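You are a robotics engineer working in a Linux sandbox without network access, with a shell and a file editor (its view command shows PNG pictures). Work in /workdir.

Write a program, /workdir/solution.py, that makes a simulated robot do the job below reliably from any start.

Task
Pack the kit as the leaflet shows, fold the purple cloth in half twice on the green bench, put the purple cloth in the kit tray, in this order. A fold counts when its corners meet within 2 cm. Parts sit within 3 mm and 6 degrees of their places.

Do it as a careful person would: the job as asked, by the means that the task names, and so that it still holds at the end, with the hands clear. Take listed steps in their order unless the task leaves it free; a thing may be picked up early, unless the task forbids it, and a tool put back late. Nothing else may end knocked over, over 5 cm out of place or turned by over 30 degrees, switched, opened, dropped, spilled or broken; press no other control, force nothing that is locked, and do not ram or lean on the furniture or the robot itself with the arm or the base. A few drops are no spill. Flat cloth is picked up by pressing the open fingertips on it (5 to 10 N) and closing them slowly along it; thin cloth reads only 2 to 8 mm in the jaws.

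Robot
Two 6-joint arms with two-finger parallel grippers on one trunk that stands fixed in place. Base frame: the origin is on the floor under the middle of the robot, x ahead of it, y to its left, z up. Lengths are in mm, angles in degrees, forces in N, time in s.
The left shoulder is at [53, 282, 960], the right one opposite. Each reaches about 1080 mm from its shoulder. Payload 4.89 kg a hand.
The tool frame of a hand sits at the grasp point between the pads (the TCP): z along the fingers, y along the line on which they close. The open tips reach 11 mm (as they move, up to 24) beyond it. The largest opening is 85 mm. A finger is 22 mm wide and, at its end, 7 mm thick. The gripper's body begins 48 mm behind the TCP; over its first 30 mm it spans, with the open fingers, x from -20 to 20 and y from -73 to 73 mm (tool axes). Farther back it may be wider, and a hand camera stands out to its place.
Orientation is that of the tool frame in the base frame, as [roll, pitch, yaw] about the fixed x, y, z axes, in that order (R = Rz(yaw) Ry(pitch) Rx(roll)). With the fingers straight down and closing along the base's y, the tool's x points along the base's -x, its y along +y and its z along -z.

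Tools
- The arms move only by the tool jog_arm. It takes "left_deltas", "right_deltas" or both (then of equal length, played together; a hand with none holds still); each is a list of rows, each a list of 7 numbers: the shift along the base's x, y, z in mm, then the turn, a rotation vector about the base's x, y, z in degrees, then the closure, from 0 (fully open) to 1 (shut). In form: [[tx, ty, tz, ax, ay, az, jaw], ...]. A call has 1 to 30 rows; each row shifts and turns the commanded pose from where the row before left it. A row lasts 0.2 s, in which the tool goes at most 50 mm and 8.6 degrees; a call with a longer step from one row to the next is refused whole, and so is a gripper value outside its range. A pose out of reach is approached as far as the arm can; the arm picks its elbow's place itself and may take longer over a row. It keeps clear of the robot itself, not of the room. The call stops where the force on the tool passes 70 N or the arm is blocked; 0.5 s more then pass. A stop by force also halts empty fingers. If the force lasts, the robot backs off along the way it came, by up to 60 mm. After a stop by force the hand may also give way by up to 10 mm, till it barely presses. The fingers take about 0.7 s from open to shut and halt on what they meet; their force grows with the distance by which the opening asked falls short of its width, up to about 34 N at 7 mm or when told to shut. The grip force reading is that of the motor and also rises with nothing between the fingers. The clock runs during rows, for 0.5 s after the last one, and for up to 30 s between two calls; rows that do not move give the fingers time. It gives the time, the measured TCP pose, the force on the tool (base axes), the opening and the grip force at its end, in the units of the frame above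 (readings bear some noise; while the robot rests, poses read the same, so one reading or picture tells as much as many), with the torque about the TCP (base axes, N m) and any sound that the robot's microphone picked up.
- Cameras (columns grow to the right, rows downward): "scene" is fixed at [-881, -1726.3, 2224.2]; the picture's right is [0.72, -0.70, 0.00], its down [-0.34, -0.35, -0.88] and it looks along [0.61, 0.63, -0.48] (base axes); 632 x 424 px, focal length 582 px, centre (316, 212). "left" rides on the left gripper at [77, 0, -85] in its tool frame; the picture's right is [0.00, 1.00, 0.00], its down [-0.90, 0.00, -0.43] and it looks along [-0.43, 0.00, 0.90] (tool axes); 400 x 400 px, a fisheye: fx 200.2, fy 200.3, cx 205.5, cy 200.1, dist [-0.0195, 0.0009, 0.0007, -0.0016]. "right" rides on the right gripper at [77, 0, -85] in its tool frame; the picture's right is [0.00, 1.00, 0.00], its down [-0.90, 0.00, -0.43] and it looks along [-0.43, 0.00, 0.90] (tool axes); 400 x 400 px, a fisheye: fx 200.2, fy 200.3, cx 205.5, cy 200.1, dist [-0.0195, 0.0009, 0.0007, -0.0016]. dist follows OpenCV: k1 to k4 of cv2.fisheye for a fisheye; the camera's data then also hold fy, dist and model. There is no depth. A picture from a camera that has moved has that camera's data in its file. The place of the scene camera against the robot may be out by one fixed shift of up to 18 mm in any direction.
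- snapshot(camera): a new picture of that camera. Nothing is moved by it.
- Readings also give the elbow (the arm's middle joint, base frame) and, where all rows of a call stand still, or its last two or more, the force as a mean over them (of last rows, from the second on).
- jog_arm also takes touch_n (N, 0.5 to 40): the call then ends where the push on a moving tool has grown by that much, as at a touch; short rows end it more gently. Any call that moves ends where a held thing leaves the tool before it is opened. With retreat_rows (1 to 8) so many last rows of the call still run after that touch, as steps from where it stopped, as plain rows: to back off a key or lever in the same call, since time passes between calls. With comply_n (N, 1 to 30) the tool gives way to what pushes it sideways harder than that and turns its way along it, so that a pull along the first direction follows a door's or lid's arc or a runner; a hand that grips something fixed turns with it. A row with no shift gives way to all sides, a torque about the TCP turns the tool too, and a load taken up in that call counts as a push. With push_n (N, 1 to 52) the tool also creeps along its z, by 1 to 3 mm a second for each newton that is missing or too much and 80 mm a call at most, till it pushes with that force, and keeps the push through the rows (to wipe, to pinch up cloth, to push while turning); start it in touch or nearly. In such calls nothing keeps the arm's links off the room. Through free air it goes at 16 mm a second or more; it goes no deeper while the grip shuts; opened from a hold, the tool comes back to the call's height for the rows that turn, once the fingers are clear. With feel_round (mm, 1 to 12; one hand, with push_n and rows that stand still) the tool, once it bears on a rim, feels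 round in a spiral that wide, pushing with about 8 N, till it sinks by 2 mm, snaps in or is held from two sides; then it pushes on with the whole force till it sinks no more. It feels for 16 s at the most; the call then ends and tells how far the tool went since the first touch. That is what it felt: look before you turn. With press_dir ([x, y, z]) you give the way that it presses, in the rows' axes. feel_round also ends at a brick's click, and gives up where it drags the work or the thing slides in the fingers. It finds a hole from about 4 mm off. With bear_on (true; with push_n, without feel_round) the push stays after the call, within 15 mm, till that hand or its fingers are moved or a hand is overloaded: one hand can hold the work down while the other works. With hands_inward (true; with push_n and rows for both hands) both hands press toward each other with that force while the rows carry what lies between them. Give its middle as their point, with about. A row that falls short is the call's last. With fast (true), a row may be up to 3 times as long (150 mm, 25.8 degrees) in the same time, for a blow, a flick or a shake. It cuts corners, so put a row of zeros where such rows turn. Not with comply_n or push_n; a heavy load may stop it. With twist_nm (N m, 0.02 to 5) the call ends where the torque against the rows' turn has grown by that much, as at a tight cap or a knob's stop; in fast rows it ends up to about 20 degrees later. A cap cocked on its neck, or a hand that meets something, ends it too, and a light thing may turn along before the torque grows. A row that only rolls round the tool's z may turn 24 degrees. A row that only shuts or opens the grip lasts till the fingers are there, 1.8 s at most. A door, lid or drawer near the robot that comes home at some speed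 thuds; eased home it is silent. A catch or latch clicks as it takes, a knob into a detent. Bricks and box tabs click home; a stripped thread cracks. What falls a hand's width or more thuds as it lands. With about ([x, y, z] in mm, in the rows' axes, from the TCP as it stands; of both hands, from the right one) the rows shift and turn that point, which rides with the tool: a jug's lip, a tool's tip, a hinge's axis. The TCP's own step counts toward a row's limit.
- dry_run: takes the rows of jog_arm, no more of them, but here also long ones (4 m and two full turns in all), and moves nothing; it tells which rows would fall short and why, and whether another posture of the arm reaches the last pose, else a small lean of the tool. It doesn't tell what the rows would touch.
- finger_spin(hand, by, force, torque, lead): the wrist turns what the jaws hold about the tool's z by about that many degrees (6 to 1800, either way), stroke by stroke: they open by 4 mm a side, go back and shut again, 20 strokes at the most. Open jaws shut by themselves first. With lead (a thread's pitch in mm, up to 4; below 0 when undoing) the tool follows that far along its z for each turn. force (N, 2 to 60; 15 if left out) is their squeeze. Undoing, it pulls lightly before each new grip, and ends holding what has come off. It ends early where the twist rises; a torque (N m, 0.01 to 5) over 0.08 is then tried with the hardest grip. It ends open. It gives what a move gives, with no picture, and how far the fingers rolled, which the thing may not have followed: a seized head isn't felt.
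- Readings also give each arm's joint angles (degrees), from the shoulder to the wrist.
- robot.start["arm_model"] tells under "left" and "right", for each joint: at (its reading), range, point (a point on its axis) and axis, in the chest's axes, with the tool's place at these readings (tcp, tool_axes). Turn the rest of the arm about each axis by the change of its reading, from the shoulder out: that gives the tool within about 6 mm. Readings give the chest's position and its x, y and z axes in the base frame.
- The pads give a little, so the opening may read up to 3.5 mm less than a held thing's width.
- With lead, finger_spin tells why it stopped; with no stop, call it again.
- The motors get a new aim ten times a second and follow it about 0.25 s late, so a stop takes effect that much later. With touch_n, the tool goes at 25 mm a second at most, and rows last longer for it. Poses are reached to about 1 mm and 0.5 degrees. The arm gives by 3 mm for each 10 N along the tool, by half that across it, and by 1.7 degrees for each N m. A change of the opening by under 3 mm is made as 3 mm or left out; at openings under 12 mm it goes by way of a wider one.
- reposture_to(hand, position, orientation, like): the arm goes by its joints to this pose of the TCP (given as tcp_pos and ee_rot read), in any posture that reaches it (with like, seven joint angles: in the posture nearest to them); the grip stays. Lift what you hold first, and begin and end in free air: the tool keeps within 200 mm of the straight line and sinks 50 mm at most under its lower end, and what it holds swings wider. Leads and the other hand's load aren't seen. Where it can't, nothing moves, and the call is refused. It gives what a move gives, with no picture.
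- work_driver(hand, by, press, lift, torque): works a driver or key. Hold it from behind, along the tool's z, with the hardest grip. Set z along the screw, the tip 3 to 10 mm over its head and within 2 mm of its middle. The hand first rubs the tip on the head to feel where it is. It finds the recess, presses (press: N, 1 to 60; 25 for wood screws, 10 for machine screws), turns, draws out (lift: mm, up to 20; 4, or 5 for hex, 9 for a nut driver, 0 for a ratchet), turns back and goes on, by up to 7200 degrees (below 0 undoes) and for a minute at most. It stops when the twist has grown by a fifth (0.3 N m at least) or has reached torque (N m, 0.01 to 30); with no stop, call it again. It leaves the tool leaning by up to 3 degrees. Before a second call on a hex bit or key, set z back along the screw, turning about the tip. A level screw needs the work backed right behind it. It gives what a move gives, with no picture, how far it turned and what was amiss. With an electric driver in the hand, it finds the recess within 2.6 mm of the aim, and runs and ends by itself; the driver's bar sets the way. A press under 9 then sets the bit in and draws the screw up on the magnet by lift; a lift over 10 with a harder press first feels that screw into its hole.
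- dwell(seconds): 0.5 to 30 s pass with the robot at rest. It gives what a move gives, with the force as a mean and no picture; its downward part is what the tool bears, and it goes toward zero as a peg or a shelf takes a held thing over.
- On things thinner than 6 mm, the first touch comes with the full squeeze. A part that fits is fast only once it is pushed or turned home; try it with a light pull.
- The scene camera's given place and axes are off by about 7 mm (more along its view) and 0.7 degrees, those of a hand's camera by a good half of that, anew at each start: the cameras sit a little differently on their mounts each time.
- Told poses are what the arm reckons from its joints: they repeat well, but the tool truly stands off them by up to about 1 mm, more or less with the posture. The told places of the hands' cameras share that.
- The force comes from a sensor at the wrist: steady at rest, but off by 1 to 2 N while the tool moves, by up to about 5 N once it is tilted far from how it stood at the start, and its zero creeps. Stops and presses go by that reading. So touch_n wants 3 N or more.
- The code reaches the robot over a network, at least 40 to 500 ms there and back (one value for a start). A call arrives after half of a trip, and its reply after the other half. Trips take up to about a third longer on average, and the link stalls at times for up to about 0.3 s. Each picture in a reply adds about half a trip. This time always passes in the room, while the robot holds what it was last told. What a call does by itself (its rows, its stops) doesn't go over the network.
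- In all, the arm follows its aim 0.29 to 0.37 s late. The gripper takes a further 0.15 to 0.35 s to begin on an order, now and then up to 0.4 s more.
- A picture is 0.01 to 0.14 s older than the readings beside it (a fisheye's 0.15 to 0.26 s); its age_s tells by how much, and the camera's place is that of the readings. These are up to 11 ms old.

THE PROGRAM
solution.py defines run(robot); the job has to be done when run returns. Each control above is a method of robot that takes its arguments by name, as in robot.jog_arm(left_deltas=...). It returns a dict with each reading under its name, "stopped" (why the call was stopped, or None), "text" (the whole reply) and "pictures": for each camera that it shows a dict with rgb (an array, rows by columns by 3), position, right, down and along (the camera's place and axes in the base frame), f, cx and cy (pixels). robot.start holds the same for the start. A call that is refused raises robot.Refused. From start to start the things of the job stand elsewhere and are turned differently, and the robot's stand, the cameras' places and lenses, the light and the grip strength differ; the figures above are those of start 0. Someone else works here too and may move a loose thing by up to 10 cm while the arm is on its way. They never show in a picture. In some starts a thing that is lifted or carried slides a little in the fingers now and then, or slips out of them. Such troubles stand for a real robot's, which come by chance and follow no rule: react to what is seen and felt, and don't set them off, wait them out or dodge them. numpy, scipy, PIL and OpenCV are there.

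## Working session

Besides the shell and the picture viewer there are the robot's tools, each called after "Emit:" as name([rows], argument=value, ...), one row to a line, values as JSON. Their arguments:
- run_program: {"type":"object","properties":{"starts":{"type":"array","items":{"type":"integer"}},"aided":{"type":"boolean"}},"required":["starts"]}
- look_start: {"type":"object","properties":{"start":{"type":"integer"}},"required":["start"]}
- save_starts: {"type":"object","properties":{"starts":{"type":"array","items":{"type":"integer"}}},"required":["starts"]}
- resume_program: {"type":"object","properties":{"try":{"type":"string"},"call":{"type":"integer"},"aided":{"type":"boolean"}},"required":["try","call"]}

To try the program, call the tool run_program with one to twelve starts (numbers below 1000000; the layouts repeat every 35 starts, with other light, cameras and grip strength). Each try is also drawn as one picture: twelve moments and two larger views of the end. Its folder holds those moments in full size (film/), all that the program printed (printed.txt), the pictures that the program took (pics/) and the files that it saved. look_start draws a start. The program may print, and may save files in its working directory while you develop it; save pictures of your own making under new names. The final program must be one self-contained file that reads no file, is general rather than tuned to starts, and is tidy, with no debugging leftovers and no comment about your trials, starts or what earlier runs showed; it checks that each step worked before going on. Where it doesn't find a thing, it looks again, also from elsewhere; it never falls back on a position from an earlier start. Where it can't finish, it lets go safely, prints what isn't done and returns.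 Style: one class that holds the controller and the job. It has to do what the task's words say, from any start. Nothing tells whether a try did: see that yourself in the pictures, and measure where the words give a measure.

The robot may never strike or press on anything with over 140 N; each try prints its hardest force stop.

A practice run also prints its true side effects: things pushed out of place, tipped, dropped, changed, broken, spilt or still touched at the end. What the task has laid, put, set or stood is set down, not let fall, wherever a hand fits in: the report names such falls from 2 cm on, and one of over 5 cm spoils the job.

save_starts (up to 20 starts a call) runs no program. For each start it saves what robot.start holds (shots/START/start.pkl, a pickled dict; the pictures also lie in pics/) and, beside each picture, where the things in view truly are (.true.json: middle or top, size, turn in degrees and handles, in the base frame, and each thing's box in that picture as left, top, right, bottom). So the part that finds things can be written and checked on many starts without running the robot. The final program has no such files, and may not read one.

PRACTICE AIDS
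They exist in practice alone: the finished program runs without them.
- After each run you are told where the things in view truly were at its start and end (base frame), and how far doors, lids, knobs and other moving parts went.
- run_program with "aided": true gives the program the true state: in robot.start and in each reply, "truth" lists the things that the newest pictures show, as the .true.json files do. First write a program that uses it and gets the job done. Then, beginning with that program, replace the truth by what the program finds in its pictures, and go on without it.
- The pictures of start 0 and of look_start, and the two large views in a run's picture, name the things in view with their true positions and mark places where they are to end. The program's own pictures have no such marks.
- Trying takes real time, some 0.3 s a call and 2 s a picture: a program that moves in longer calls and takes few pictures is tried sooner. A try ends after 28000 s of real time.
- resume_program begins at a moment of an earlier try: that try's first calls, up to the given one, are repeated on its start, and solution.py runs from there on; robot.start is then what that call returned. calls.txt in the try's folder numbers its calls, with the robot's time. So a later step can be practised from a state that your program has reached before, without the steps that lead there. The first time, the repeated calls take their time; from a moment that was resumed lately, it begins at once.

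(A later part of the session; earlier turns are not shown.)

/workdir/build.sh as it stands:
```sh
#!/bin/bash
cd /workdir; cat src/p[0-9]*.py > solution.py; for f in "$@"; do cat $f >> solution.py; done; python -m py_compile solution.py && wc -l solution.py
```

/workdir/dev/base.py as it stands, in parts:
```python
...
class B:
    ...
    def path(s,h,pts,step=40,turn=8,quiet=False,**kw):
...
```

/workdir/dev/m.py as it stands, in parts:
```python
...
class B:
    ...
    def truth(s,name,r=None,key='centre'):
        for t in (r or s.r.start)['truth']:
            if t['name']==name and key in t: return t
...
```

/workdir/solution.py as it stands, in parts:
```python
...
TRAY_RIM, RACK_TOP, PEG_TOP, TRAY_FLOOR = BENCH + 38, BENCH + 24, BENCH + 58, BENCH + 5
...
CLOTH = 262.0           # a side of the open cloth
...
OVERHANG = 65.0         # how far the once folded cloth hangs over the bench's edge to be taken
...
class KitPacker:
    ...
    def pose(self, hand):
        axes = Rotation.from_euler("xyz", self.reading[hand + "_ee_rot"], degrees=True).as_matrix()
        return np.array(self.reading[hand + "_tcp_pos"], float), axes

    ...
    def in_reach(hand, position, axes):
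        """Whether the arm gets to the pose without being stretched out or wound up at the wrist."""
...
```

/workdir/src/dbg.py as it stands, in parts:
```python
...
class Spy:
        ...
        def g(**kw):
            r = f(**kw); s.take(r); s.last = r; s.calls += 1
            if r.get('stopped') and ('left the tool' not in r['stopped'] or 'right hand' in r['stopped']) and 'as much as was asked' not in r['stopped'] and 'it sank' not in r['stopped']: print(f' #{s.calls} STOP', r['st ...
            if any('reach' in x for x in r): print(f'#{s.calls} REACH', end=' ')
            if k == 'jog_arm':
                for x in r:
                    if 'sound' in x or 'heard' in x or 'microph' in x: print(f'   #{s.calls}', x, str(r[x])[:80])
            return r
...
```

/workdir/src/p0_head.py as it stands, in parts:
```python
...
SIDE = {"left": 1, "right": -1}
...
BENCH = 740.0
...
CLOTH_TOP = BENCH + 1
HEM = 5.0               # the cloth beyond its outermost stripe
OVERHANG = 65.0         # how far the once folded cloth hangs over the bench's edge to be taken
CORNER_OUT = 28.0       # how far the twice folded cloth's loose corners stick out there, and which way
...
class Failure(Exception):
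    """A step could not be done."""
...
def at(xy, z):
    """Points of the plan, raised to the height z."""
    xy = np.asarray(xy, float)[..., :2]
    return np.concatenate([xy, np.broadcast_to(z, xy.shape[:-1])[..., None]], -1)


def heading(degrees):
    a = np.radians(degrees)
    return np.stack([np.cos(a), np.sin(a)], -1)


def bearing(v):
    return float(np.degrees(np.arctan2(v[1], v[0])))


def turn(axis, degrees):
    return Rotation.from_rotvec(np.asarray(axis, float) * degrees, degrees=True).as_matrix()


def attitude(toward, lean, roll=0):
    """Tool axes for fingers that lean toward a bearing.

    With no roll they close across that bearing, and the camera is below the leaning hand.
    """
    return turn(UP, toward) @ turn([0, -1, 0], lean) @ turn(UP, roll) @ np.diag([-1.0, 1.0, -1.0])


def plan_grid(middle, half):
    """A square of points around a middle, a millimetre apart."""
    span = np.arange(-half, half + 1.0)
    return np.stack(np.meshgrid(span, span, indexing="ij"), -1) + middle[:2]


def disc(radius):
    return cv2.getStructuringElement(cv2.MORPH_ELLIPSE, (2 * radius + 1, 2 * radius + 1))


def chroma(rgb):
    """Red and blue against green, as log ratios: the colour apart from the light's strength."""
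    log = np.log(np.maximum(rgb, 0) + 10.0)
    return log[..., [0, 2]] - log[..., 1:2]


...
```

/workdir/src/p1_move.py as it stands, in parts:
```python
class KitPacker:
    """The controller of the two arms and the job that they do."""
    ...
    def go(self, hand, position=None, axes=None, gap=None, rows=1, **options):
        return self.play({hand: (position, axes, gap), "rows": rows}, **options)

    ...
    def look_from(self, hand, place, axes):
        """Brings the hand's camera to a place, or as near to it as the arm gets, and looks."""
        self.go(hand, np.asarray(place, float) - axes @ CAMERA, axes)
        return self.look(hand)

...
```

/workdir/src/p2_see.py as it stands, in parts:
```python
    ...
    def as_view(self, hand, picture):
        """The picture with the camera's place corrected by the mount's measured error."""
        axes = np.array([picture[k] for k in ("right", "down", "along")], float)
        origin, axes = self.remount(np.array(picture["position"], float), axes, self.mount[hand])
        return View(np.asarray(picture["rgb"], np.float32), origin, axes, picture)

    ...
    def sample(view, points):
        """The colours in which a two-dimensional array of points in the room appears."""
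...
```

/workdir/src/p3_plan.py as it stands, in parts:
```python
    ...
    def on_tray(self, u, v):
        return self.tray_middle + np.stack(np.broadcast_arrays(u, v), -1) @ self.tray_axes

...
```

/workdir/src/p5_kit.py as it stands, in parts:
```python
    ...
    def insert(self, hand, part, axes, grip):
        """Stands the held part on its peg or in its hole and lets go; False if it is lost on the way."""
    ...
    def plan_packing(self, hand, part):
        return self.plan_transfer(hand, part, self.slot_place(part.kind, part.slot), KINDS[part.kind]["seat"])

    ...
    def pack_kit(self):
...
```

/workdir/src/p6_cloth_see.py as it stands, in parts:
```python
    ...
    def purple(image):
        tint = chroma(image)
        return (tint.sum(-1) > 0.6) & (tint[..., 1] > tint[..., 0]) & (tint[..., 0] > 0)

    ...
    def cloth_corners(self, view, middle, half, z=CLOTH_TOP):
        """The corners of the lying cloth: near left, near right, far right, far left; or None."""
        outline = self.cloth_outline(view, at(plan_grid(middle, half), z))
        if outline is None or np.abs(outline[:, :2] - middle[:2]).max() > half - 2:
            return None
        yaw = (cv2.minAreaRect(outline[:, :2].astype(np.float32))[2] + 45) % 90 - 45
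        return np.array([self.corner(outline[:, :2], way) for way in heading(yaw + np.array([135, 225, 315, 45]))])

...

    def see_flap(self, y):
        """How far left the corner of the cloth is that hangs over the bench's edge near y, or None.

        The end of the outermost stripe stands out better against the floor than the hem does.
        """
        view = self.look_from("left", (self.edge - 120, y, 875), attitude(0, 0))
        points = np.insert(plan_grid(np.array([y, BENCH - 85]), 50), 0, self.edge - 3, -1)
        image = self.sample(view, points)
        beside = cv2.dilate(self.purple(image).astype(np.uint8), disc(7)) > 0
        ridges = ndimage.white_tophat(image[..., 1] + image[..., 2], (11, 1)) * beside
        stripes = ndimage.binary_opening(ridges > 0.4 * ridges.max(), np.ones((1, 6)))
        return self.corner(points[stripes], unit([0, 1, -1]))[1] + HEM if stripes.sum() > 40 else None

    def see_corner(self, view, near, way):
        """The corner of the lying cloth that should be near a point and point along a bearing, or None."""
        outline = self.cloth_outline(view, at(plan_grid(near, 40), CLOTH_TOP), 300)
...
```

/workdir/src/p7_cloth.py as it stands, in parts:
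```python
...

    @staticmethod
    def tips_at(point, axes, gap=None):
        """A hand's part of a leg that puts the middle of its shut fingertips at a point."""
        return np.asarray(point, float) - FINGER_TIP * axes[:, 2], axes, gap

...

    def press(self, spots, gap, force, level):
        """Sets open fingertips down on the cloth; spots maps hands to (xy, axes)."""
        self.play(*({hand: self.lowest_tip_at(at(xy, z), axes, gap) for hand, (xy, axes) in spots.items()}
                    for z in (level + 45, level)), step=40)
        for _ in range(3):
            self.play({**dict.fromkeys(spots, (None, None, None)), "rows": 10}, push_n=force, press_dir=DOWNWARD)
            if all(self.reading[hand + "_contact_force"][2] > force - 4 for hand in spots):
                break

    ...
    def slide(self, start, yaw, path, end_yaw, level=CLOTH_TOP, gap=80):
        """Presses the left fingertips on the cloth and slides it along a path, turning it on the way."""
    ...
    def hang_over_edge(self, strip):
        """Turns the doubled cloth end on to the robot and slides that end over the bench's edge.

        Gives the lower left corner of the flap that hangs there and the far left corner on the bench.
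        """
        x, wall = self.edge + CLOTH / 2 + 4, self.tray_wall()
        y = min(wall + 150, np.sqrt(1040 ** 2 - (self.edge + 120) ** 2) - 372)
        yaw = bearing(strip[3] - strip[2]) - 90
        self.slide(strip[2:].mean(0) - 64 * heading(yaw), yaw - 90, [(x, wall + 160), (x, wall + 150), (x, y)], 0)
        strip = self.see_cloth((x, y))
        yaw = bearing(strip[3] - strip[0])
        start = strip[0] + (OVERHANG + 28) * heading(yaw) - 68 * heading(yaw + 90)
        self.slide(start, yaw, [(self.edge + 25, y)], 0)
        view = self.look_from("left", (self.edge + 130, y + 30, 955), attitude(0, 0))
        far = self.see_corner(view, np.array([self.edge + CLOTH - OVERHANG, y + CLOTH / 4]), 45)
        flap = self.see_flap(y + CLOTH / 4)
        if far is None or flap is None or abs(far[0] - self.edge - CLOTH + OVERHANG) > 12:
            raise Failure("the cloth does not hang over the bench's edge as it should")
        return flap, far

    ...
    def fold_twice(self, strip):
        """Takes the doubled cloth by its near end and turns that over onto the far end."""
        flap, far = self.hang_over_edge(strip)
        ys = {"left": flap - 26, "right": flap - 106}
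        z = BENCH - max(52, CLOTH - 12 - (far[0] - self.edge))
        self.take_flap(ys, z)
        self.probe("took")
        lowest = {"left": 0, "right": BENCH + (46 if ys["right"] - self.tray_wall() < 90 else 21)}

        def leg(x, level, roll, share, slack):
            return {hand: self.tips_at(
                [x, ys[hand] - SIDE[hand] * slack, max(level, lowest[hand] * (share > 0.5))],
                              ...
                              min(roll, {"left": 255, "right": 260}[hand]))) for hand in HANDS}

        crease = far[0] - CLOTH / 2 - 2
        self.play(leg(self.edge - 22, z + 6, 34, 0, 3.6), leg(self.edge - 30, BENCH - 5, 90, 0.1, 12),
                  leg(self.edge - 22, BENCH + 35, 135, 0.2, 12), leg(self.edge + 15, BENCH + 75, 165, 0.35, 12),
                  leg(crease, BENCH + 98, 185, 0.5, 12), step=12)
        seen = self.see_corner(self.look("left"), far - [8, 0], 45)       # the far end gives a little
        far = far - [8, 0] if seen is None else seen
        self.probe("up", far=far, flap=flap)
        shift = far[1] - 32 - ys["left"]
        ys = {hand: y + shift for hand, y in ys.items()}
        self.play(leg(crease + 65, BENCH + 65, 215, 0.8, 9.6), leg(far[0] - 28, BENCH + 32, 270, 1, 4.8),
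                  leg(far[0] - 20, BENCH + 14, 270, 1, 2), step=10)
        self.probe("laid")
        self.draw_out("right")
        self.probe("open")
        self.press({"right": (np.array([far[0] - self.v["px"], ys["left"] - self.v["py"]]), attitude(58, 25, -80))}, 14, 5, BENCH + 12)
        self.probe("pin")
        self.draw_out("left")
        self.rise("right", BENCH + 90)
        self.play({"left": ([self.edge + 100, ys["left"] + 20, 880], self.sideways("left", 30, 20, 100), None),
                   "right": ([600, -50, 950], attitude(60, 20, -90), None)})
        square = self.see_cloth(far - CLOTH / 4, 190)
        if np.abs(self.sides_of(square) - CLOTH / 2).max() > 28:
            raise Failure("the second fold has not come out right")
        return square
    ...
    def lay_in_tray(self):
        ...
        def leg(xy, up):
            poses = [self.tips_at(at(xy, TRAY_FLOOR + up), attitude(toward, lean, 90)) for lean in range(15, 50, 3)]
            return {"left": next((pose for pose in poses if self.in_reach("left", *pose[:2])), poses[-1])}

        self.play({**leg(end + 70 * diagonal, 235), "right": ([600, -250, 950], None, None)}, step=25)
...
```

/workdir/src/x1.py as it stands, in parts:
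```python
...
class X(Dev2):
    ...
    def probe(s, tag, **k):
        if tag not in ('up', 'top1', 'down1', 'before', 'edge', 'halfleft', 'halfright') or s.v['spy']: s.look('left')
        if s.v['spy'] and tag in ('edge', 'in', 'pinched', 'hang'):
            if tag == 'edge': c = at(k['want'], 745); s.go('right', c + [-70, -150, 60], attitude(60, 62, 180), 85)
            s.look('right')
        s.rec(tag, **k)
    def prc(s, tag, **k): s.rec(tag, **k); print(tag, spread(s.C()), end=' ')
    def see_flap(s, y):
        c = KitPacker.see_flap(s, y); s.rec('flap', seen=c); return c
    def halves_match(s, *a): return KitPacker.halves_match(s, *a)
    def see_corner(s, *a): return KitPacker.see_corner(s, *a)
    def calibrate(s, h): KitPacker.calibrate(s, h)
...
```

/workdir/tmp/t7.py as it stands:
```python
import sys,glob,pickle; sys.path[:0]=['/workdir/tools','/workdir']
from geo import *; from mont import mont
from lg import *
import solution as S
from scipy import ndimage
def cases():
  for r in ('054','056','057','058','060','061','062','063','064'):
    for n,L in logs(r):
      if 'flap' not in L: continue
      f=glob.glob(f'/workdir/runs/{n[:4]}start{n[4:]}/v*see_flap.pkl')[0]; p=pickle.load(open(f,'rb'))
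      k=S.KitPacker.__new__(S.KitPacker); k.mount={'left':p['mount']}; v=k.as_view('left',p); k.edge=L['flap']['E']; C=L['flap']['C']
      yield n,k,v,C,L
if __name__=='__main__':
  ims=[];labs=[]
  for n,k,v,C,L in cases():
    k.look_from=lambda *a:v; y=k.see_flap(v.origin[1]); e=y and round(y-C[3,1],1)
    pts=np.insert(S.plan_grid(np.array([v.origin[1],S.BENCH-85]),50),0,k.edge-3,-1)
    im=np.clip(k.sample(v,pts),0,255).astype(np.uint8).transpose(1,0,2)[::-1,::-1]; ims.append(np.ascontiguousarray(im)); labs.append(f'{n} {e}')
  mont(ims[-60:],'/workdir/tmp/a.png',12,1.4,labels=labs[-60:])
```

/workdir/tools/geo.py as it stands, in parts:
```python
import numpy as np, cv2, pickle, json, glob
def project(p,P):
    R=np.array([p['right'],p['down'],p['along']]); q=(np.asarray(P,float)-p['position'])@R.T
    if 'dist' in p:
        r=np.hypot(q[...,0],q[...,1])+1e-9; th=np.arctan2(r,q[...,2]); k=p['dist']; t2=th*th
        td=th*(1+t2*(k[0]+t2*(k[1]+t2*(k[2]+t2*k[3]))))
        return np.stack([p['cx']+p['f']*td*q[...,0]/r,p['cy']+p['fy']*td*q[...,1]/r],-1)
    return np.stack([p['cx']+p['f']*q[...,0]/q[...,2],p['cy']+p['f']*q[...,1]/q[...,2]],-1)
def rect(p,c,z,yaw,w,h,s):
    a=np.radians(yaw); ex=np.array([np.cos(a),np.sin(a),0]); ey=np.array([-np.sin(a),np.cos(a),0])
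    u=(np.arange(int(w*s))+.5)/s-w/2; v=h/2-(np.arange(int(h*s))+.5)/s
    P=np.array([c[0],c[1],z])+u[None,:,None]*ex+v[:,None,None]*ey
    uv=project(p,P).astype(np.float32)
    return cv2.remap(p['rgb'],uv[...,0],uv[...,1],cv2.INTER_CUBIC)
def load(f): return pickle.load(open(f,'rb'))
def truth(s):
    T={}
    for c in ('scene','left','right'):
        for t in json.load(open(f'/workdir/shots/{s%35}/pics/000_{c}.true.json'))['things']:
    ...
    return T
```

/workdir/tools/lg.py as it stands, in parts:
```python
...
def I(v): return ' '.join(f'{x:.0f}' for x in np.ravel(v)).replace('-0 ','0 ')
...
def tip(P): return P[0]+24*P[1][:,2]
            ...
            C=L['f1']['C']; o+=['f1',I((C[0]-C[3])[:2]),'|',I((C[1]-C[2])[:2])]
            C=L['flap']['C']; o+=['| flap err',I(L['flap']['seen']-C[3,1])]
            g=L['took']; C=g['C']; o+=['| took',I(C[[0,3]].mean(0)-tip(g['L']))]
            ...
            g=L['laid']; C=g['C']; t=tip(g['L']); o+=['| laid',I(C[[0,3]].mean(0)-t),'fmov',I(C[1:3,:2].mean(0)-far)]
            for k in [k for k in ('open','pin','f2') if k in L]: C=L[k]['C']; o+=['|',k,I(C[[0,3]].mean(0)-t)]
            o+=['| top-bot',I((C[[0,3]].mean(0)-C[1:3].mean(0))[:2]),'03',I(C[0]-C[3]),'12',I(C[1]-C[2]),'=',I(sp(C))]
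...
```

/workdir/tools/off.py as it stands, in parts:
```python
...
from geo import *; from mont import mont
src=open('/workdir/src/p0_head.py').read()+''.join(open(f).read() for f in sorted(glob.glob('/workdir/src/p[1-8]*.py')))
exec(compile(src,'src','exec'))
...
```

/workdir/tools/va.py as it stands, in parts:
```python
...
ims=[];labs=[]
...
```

```bash
cd /workdir && python - <<'E'
p='src/p6_cloth_see.py'; s=open(p).read()
s=s.replace("""        beside = cv2.dilate(self.purple(image).astype(np.uint8), disc(7)) > 0
""","""        blue = chroma(image)[..., 1]
        beside = cv2.dilate((blue > np.median(blue) + 0.35).astype(np.uint8), disc(3)) > 0
""")
open(p,'w').write(s)
E
./build.sh src/dbg.py src/x1.py; cat > tmp/t8.py <<'E'
import sys; sys.path[:0]=['/workdir/tmp']
from t7 import *
es=[]
for n,k,v,C,L in cases():
    k.look_from=lambda *a:v; y=k.see_flap(v.origin[1]); es.append(np.nan if y is None else y-C[3,1])
es=np.array(es); print('flap',len(es),np.isnan(es).sum(),np.nanmean(es).round(1),np.nanstd(es).round(1),np.nanmin(es).round(1),np.nanmax(es).round(1))
out={}
for f in glob.glob('/workdir/runs/0[56]*/v*.pkl'):
    tag=f.split('_',3)[-1][:-4]
    if tag not in ('see_cloth','stow_cloth','halves_match','fold_twice','hang_over_edge'): continue
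    p=pickle.load(open(f,'rb')); t=[t for t in p['truth'] or [] if t['name']=='purple cloth']
    if not t: continue
    k=S.KitPacker.__new__(S.KitPacker); k.mount={p['cam']:p['mount']}; v=k.as_view(p['cam'],p)
    c=np.array(t[0]['centre']); im=k.sample(v,S.at(S.plan_grid(c,150),742)); ti=S.chroma(im)
    m=(ti[...,1]>0.2)&(ti[...,0]>-0.05)&(im.max(-1)>30); b=(ti[...,0]<-0.1)&(ti[...,1]<0.15)
    if m.sum()>2000: out.setdefault(tag,[]).append((np.median(ti[m].sum(-1)),f.split('/')[-2],np.median(ti[m],0).round(2),np.median(ti[b],0).round(2) if b.any() else None))
for tag,o in out.items():
    o.sort(key=lambda x:x[0]); print(tag,len(o),*[f'{x[1]} {x[2]} b{x[3]};' for x in o[:4]], 'median',o[len(o)//2][2])
E
python tmp/t8.py
```

```text
1480 solution.py
flap 64 0 1.0 0.7 -1.4 2.9
see_cloth 849 058_start55 [0.23 0.61] b[-0.29 -0.16]; 058_start55 [0.24 0.62] b[-0.29 -0.17]; 058_start55 [0.24 0.62] b[-0.29 -0.16]; 058_start55 [0.24 0.6 ] b[-0.3  -0.16]; median [0.28 0.67]
fold_twice 92 053_start10 [0.22 0.48] b[-0.22 -0.15]; 054_start14 [0.17 0.55] b[-0.25 -0.06]; 053_start14 [0.16 0.57] b[-0.25 -0.05]; 060_start10 [0.24 0.51] b[-0.22 -0.15]; median [0.27 0.58]
hang_over_edge 102 058_start55 [0.25 0.62] b[-0.3  -0.16]; 061_start55 [0.25 0.63] b[-0.3  -0.16]; 057_start17 [0.32 0.59] b[-0.23 -0.21]; 053_start21 [0.25 0.67] b[-0.29 -0.11]; median [0.31 0.66]
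stow_cloth 66 056_start31 [0.26 0.56] b[-0.24 -0.15]; 052_start31 [0.26 0.57] b[-0.21 -0.16]; 052_start2 [0.22 0.61] b[-0.26 -0.13]; 052_start12 [0.27 0.61] b[-0.23 -0.16]; median [0.32 0.63]
halves_match 114 061_start55 [0.09 0.39] b[-0.18 -0.12]; 058_start55 [0.09 0.39] b[-0.19 -0.12]; 057_start17 [0.16 0.38] b[-0.15 -0.15]; 050_start19 [0.14 0.41] b[-0.18 -0.1 ]; median [0.14 0.55]
```

```bash
cd /workdir && cat > tmp/t9.py <<'E'
import sys; sys.path[:0]=['/workdir/tmp']
from t7 import *
old=S.KitPacker.purple
def new(image):
    t=S.chroma(image); return (t[...,1]>0.26)&(t[...,1]>t[...,0])&(t[...,0]>0)
res={}
for f in sorted(glob.glob('/workdir/runs/0[56]*/v*.pkl')):
    tag=f.split('_',3)[-1][:-4]
    if tag not in ('see_cloth','halves_match','fold_twice','hang_over_edge') or f.split('/')[-2][:3]<'056': continue
    p=pickle.load(open(f,'rb')); t=[t for t in p['truth'] or [] if t['name']=='purple cloth']
    if not t: continue
    C=np.array(t[0]['own_corners'])
    for name,fn in (('old',old),('new',new)):
        k=S.KitPacker.__new__(S.KitPacker); k.mount={p['cam']:p['mount']}; v=k.as_view(p['cam'],p); k.purple=fn
        if tag=='see_cloth':
            if np.linalg.norm(C[:,None]-C,axis=-1)[np.triu_indices(4,1)].min()<200: continue
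            c=k.cloth_corners(v,v.origin,330); e=99 if c is None else np.linalg.norm(c[:,None]-C[:,:2],axis=-1).min(1).max()
            res.setdefault((tag,name),[]).append((e,f))
        elif tag=='halves_match':
            m=C[:,:2].mean(0)
            for c in C[np.argsort(-S.SIDE[p['cam']]*C[:,1])[:2]]:
                w=round((S.bearing(c[:2]-m)-45)/90)*90+45
                s=k.see_corner(v,c[:2]+[3,-2],w); res.setdefault((tag+p['cam'],name),[]).append((99 if s is None else abs((s-c[:2])[0]),f))
        else:
            c=C[np.argsort(-C[:,0]+5*abs(C[:,2]-741))[:2]].mean(0); s=k.see_corner(v,c[:2]+[3,-2],45); res.setdefault((tag,name),[]).append((99 if s is None else np.linalg.norm(s-c[:2]),f))
for key in sorted(res):
    e=np.array([x[0] for x in res[key]]); print(key,len(e),'none',(e==99).sum(),np.percentile(e[e<99],[50,90,99,100]).round(1))
E
python tmp/t9.py
```

```text
('fold_twice', 'new') 53 none 0 [4.3 6.2 7.9 9.4]
('fold_twice', 'old') 53 none 0 [4.3 6.1 7.9 9.4]
('halves_matchleft', 'new') 86 none 0 [0.9 1.9 2.3 2.9]
('halves_matchleft', 'old') 86 none 2 [0.9 1.9 4.  5.1]
('halves_matchright', 'new') 86 none 0 [ 1.5  6.6  9.  10.2]
('halves_matchright', 'old') 86 none 0 [ 1.6  6.6  9.  10.2]
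('hang_over_edge', 'new') 54 none 0 [4.6 5.7 7.7 9. ]
('hang_over_edge', 'old') 54 none 0 [4.4 5.6 7.7 9. ]
('see_cloth', 'new') 254 none 0 [ 2.2  5.6 16.2 95.6]
('see_cloth', 'old') 254 none 0 [ 2.9  6.5 17.2 96.5]
```

```bash
cd /workdir && python - <<'E'
p='src/p6_cloth_see.py'; s=open(p).read()
s=s.replace("return (tint.sum(-1) > 0.6) & (tint[..., 1] > tint[..., 0]) & (tint[..., 0] > 0)","return (tint[..., 1] > np.maximum(tint[..., 0], 0.26)) & (tint[..., 0] > 0)")
open(p,'w').write(s)
E
./build.sh src/dbg.py src/x1.py; cat > tmp/t10.py <<'E'
import sys; sys.path[:0]=['/workdir/tmp']
from t7 import *
rows=[];names=[]
for n,k,v,C,L in cases():
    if 'laid' not in L or n=='056_3': continue
    t=tip(L['took']['L']); g=L['laid']; d=g['C'][[0,3]].mean(0)-tip(g['L']); depth=np.hypot(d[1],d[2])
    k.look_from=lambda *a:v; y=k.see_flap(v.origin[1])
    pts=np.insert(S.plan_grid(np.array([v.origin[1],S.BENCH-50]),60),0,k.edge-3,-1); im=k.sample(v,pts)
    blue=S.chroma(im)[...,1]; bes=cv2.dilate((blue>np.percentile(blue,30)+0.35).astype(np.uint8),S.disc(3))>0
    r=ndimage.white_tophat(im[...,1]+im[...,2],(11,1))*bes
    Y=pts[:,0,1]; Z=pts[0,:,2]-S.BENCH
    def sy(z,y0,w=12):
        p=r[:,np.abs(Z-z)<=2].mean(1)*(np.abs(Y-y0)<w); p=np.maximum(p-0.5*p.max(),0); return p@Y/(p.sum()+1e-9)
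    st=(r>0.4*r[:,Z<-35].max())&(np.abs(Y-y+8)<10)[:,None]; zend=Z[st.any(0)].min()
    s=[sy(z,y-6) for z in (-15,-30,-45,zend+6)]; s2=[sy(z,y-48) for z in (-30,zend+12)]
    rows.append([depth,y-t[1],*(np.array(s+s2)-t[1]),zend+S.BENCH-t[2],C[3,0]-k.edge,d[0]]); names.append(n)
R=np.array(rows); print(len(R),R.mean(0).round(1),R.std(0).round(1))
def fit(cols):
    A=np.c_[R[:,cols],np.ones(len(R))]; w=np.linalg.lstsq(A,R[:,0],rcond=None)[0]; e=R[:,0]-A@w; print(cols,w.round(2),e.std().round(2),np.abs(e).max().round(1))
for c in ([1],[2],[3],[4],[5],[6],[7],[8],[9],[3,5],[3,8],[1,8],[3,5,8],[3,7,8],[2,3,4,5,6,7,8]): fit(c)
for i in np.argsort(R[:,0])[[0,1,2,3,-7,-6,-5,-4,-3,-2,-1]]: print(names[i],R[i].round(1))
E
python tmp/t10.py
```

```text
1480 solution.py
62 [ 29.4  27.2  23.7  21.5  19.9  18.5 -17.8 -22.  -22.   -3.5  13.5] [3.1 2.6 2.5 2.4 2.4 2.5 2.4 2.5 3.1 1.7 2.4]
[1] [0.77 8.42] 2.44 7.7
[2] [1.01 5.56] 1.87 5.3
[3] [1.05 6.78] 1.88 5.6
[4] [1.01 9.32] 2.0 6.2
[5] [ 0.82 14.27] 2.39 7.4
[6] [ 1.   47.13] 2.04 5.9
[7] [ 0.72 45.19] 2.57 7.6
[8] [-0.4  20.74] 2.89 7.4
[9] [-0.46 27.8 ] 3.05 8.8
[3, 5] [ 1.28 -0.25  6.53] 1.85 5.5
[3, 8] [ 1.   -0.11  5.52] 1.85 5.4
[1, 8] [ 0.73 -0.34  2.12] 2.2 6.2
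[3, 5, 8] [ 1.15 -0.15 -0.07  5.78] 1.85 5.4
[3, 7, 8] [ 1.21 -0.2  -0.04 -1.93] 1.84 5.4
[2, 3, 4, 5, 6, 7, 8] [  0.06   0.65   0.65   0.24  -0.05  -0.57  -0.02 -17.24] 1.83 5.7
056_21 [ 20.6  25.2  20.2  18.5  17.3  16.3 -20.8 -24.2 -18.5  -3.5  11.8]
061_39 [ 24.7  27.7  21.9  20.4  19.   18.8 -17.8 -21.  -21.6  -4.4  16.4]
056_25 [ 25.1  24.5  21.3  19.1  16.8  15.8 -20.3 -24.4 -19.6  -1.5  21.8]
056_10 [ 25.4  19.5  20.2  17.2  14.4  11.  -23.7 -30.1 -26.6  -6.1  13.7]
057_56 [ 33.4  26.8  23.1  21.2  19.7  18.5 -18.2 -22.3 -23.3  -3.5  11.1]
056_28 [ 33.9  33.9  28.3  26.7  25.7  25.1 -12.6 -15.3 -19.1  -2.4  10.7]
054_16 [ 35.5  34.   30.   27.9  26.5  25.4 -11.  -15.1 -24.6  -5.2   9.2]
061_10 [ 35.6  25.2  26.   23.1  20.1  16.9 -17.5 -24.1 -27.8  -3.6  15.8]
056_12 [ 36.   33.   29.4  27.2  26.   24.1 -11.9 -16.9 -25.2  -5.6  12.1]
056_14 [ 36.7  33.   29.1  27.   25.7  24.8 -12.3 -16.2 -22.1  -3.3  12.4]
054_26 [ 36.8  32.5  30.8  27.9  26.   23.8 -12.  -18.  -24.7  -6.   10.9]
```

```bash
cd /workdir && python - <<'E'
p='src/p6_cloth_see.py'; s=open(p).read()
a=s.index('    def see_flap'); b=s.index('    def see_corner')
s=s[:a]+'''    def see_flap(self, y):
        """How far left the outermost stripe is, of the cloth's end that hangs over the bench's edge near y."""
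        for back, aside in ((120, 0), (130, 25), (110, -20)):
            view = self.look_from("left", (self.edge - back, y + aside, 875), attitude(0, 0))
            ys = y + np.arange(-60, 61.0)
            points = np.stack(np.broadcast_arrays(self.edge - 3, ys[:, None], BENCH - np.arange(16, 32.0)), -1)
            band = self.sample(view, points).mean(1)
            cloth = ndimage.binary_opening(chroma(band)[:, 1] > 0.2, np.ones(15))
            light = ndimage.white_tophat(band[:, 1] + band[:, 2], 11) * ndimage.binary_dilation(cloth, iterations=9)
            stripes, count = ndimage.label(light > 0.4 * light.max())
            if count and not cloth[-10]:
                return float(np.average(ys, weights=light * (stripes == count)))
        raise Failure("the hanging end of the cloth is not to be seen")

'''+s[b:]
open(p,'w').write(s)
p='src/p0_head.py'; s=open(p).read()
s=s.replace("HEM = 5.0               # the cloth beyond its outermost stripe\n","")
open(p,'w').write(s)
E
./build.sh src/dbg.py src/x1.py; python - <<'E'
s=open('/workdir/tmp/t10.py').read()
s=s[:s.index('for c in ([1]')]+"fit([1]); e=R[:,1]-R[:,2:4].mean(1); print(np.sort(e).round(1)[[0,1,2,-3,-2,-1]])"
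exec(s)
E
```

```text
1479 solution.py
62 [ 29.4  22.4  23.7  21.5  19.9  18.5 -17.8 -22.  -22.   -3.5  13.5] [3.1 2.5 2.5 2.4 2.4 2.5 2.4 2.5 3.1 1.7 2.4]
[1] [1.03 6.31] 1.86 5.6
[-0.4 -0.4 -0.3  0.   0.1  0.2]
```

```bash
cd /workdir && python - <<'E'
p='src/p7_cloth.py'; s=open(p).read()
a=s.index('        view = self.look_from("left", (self.edge + 130, y + 30, 955)'); b=s.index('    @staticmethod\n    def sideways')
s=s[:a]+'''        wanted = np.array([self.edge + CLOTH - OVERHANG, y + CLOTH / 4])
        for aside in (30, 60, 0):
            view = self.look_from("left", (self.edge + 130, y + aside, 955), attitude(0, 0))
            far = self.see_corner(view, wanted, 45)
            if far is not None and abs(far[0] - wanted[0]) < 12:
                return self.see_flap(wanted[1]), far
            if far is not None:
                self.slide(far - [120, CLOTH / 4], 0, [wanted - [120, CLOTH / 4]], 0)
        raise Failure("the cloth does not hang over the bench's edge as it should")

'''+s[b:]
s=s.replace("Gives the lower left corner of the flap that hangs there and the far left corner on the bench.","Gives how far left the outermost stripe of the hanging end is, and the far left corner on the bench.")
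s=s.replace("flap, far = self.hang_over_edge(strip)","stripe, far = self.hang_over_edge(strip)").replace('{"left": flap - 26, "right": flap - 106}','{"left": stripe - 22.5, "right": stripe - 102.5}').replace("flap=flap","flap=stripe")
s=s.replace("shift = far[1] - 32 -","shift = far[1] - 31 -")
s=s.replace('''        self.press({"right": (np.array([far[0] - self.v["px"], ys["left"] - self.v["py"]]), attitude(58, 25, -80))}, 14, 5, BENCH + 12)
''','''        pin = np.array([far[0] - 45, ys["left"] - 48])      # hold the layers down while the other hand leaves
        self.press({"right": (pin, self.steepest("right", at(pin, BENCH + 50), 58, 25, -80))}, 14, 5, BENCH + 12)
''')
s=s.replace('''    def press(self, spots, gap, force, level):''','''    def steepest(self, hand, point, toward, lean, roll):
        """Tool axes that lean by so much, or by as much more as the fingertips need to get to a point."""
        while lean < 48 and not self.in_reach(hand, *self.tips_at(point, attitude(toward, lean, roll))[:2]):
            lean += 3
        return attitude(toward, lean, roll)

    def press(self, spots, gap, force, level):''')
s=s.replace('''            poses = [self.tips_at(at(xy, TRAY_FLOOR + up), attitude(toward, lean, 90)) for lean in range(15, 50, 3)]
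            return {"left": next((pose for pose in poses if self.in_reach("left", *pose[:2])), poses[-1])}
''','''            point = at(xy, TRAY_FLOOR + up)
            return {"left": self.tips_at(point, self.steepest("left", point, toward, 15, 90))}
''')
open(p,'w').write(s)
p='tools/lg.py'; s=open(p).read()
s=s.replace("I(L['flap']['seen']-C[3,1])","I(L['flap']['seen']+4-C[3,1])").replace("[k for k in ('open','pin','f2') if k in L]","['f2']")
open(p,'w').write(s)
E
sed -i "s/'edge', 'halfleft'/'edge', 'open', 'pin', 'halfleft'/" src/x1.py; ./build.sh src/dbg.py src/x1.py; python - <<'E'
import sys; sys.path[:0]=['/workdir']
import solution as S, numpy as np
k=S.KitPacker.__new__(S.KitPacker)
for p in ([793,319,790],[745,300,790],[795,290,790]):
    A=k.steepest('right',np.array(p,float),58,25,-80); print(np.degrees(np.arccos(-A[2,2])).round())
E
ls runs/051_start19/*.pkl | sed -n 42,56p | xargs -n1 basename | tr '\n' ' '; python tools/va.py 051_start19 5 0.9 v045 v046 v047 v048 v049 v050 v051 v052 v053 v044
```

```text
1489 solution.py
34.0
25.0
28.0
v042_right_take.pkl v043_right_take.pkl v044_right_insert.pkl v045_right_survey.pkl v046_right_survey.pkl v047_right_survey.pkl v048_right_survey.pkl v049_right_survey.pkl v050_right_survey.pkl v051_right_survey.pkl v052_right_survey.pkl v053_right_survey.pkl 
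```

View /workdir/tmp/a.png

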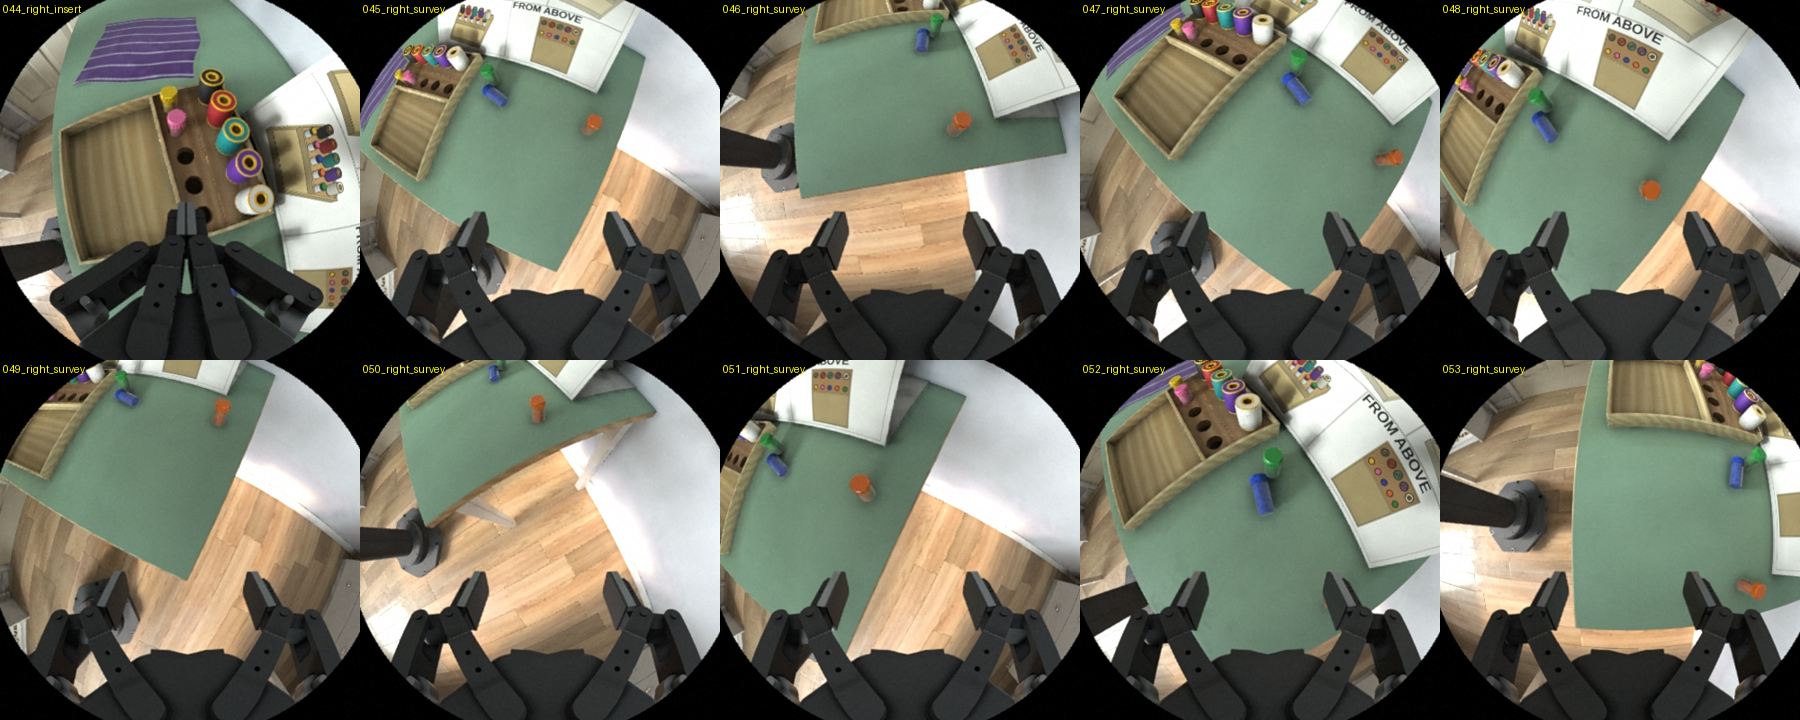

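```bash
cd /workdir && python - <<'E'
import pickle
p=pickle.load(open('runs/051_start19/v052_right_survey.pkl','rb'))
for t in p['truth']:
    if 'blue' in t['name'] or 'green bead' in t['name'] or 'white' in t['name']: print(t)
E
sed -n 226,236p runs/051_start19/calls.txt; grep -i -o '.\{0,80\}left the tool.\{0,120\}' runs/051_start19/printed.txt | head -3; cat tools/geo.py | head -30; cat tools/kin.py | head -50
```

```text
{'name': 'short white spool', 'centre': [906.0, 72.0, 790.0], 'size': [34.0, 34.0, 52.0], 'yaw': -179.0, 'tilt': 0, 'foot_top_z': [764.0, 816.0]}
{'name': 'blue bead tube', 'centre': [865.0, -35.0, 752.0], 'size': [24.0, 24.0, 56.0], 'yaw': -17.0, 'tilt': 90, 'foot_top_z': [735.0, 768.0]}
{'name': 'green bead tube', 'centre': [896.0, -8.0, 768.0], 'size': [24.0, 24.0, 56.0], 'yaw': -170.0, 'tilt': 0, 'foot_top_z': [740.0, 796.0]}
226 347.8 s jog_arm
227 349.8 s jog_arm
228 351.0 s jog_arm
229 352.2 s jog_arm
230 353.5 s jog_arm
231 354.9 s jog_arm
232 356.7 s jog_arm
233 357.8 s jog_arm
234 359.4 s jog_arm
235 360.6 s dwell
236 360.8 s snapshot
3.7 felt [-0.1, 0.6, -0.4] t2#218  #232 STOP row 4 (right hand): the held thing left the tool; AGAIN 44 Not done: packing the kit, folding the cloth, putting the cloth in the tray (a tube is lost).
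import numpy as np, cv2, pickle, json, glob
def project(p,P):
    R=np.array([p['right'],p['down'],p['along']]); q=(np.asarray(P,float)-p['position'])@R.T
    if 'dist' in p:
        r=np.hypot(q[...,0],q[...,1])+1e-9; th=np.arctan2(r,q[...,2]); k=p['dist']; t2=th*th
        td=th*(1+t2*(k[0]+t2*(k[1]+t2*(k[2]+t2*k[3]))))
        return np.stack([p['cx']+p['f']*td*q[...,0]/r,p['cy']+p['fy']*td*q[...,1]/r],-1)
    return np.stack([p['cx']+p['f']*q[...,0]/q[...,2],p['cy']+p['f']*q[...,1]/q[...,2]],-1)
def rect(p,c,z,yaw,w,h,s):
    a=np.radians(yaw); ex=np.array([np.cos(a),np.sin(a),0]); ey=np.array([-np.sin(a),np.cos(a),0])
    u=(np.arange(int(w*s))+.5)/s-w/2; v=h/2-(np.arange(int(h*s))+.5)/s
    P=np.array([c[0],c[1],z])+u[None,:,None]*ex+v[:,None,None]*ey
    uv=project(p,P).astype(np.float32)
    return cv2.remap(p['rgb'],uv[...,0],uv[...,1],cv2.INTER_CUBIC)
def load(f): return pickle.load(open(f,'rb'))
def truth(s):
    T={}
    for c in ('scene','left','right'):
        for t in json.load(open(f'/workdir/shots/{s%35}/pics/000_{c}.true.json'))['things']:
            T[t['name']+('^' if 'top' in t else '')]=t
    return T
import numpy as np, pickle
from scipy.spatial.transform import Rotation as Rot
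from scipy.optimize import least_squares
S=pickle.load(open('/workdir/shots/0/start.pkl','rb'))
J=[0,1,3,4,5,6]
def fk(h,q):
    m=S['arm_model'][h]; p=np.array(m['tcp'],float); R=np.array(m['tool_axes'],float).T
    for k,i in reversed(list(enumerate(J))):
        a=np.array(m['axis'][i]); o=np.array(m['point'][i]); T=Rot.from_rotvec(a/np.linalg.norm(a)*(q[k]-m['at'][i]),degrees=True).as_matrix()
        p=o+T@(p-o); R=T@R
    return p+[0,0,960],R
def home(h): return np.array(S['arm_model'][h]['at'])[J]
def ikn(h,p,R,q0):
    def r(q):
        a,b=fk(h,q); return np.r_[a-p,300*Rot.from_matrix(b@R.T).as_rotvec()]
    s=least_squares(r,q0,method='lm'); return s.x,np.linalg.norm(s.fun)
def follow(h,poses,q=None):
    q=home(h) if q is None else q; out=[]
    for p,R in poses:
        p0,R0=fk(h,q); w=Rot.from_matrix(R@R0.T).as_rotvec(); n=int(max(np.linalg.norm(w)/.25,np.linalg.norm(p-p0)/60))+1
        for t in np.linspace(0,1,n+1)[1:]: q,e=ikn(h,p0+(p-p0)*t,Rot.from_rotvec(w*t).as_matrix()@R0,q)
        out.append((q.copy(),e))
    return out
def turn(a,d): return Rot.from_rotvec(np.asarray(a,float)*d,degrees=True).as_matrix()
def att(toward,lean,roll=0): return turn([0,0,1],toward)@turn([0,-1,0],lean)@turn([0,0,1],roll)@np.diag([-1.,1,-1])
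```

```bash
cd /workdir && cat > src/x2.py <<'E'
class Y(Dev):
    def name_of(s, part):
        return min((t for t in s.robot.truth.values() if part.kind in t['name']), key=lambda t: np.linalg.norm(np.array(t['centre'][:2]) - part.xy))['name']
    def pack_part(s, part):
        name = s.name_of(part); rng = s.rng
        plan = s.plan_packing('right', part)
        if not plan: return
        take, put, grip = plan
        if not s.take('right', part, take, grip): print('miss', end=' '); return
        p = s.pose('right')[0]
        if len(s.done) in (2, 7): p = at(s.on_tray(rng.uniform(-60, 60), -60), p[2])
        s.go('right', p, turn(at(heading(rng.uniform(0, 360)), 0), 12) @ take); s.go('right', gap=60)
        s.robot.dwell(seconds=2)
        s.look_from('right', at(p, 1000) - [20, 20, 0], attitude(50, 25, 180)); t = s.robot.truth[name]
        s.view_it(t['centre']); t = s.robot.truth[name]
        s.done.append(name); print(name.split()[-3 + (part.kind == 'spool')], t['tilt'], I(np.array(t['centre']) - p), end='; ')
    def view_it(s, c): s.look_from('right', at(c, 905), attitude(50, 25, 180))
def run(robot):
    d = Y(Spy(robot)); d.rng = np.random.default_rng(int(robot.start['left_tcp_pos'][0] * 10)); d.done = []
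    try: d.pack_kit()
    except Exception: print(traceback.format_exc()[-300:])
E
./build.sh src/dbg.py src/x2.py
```

```text
1443 solution.py
```

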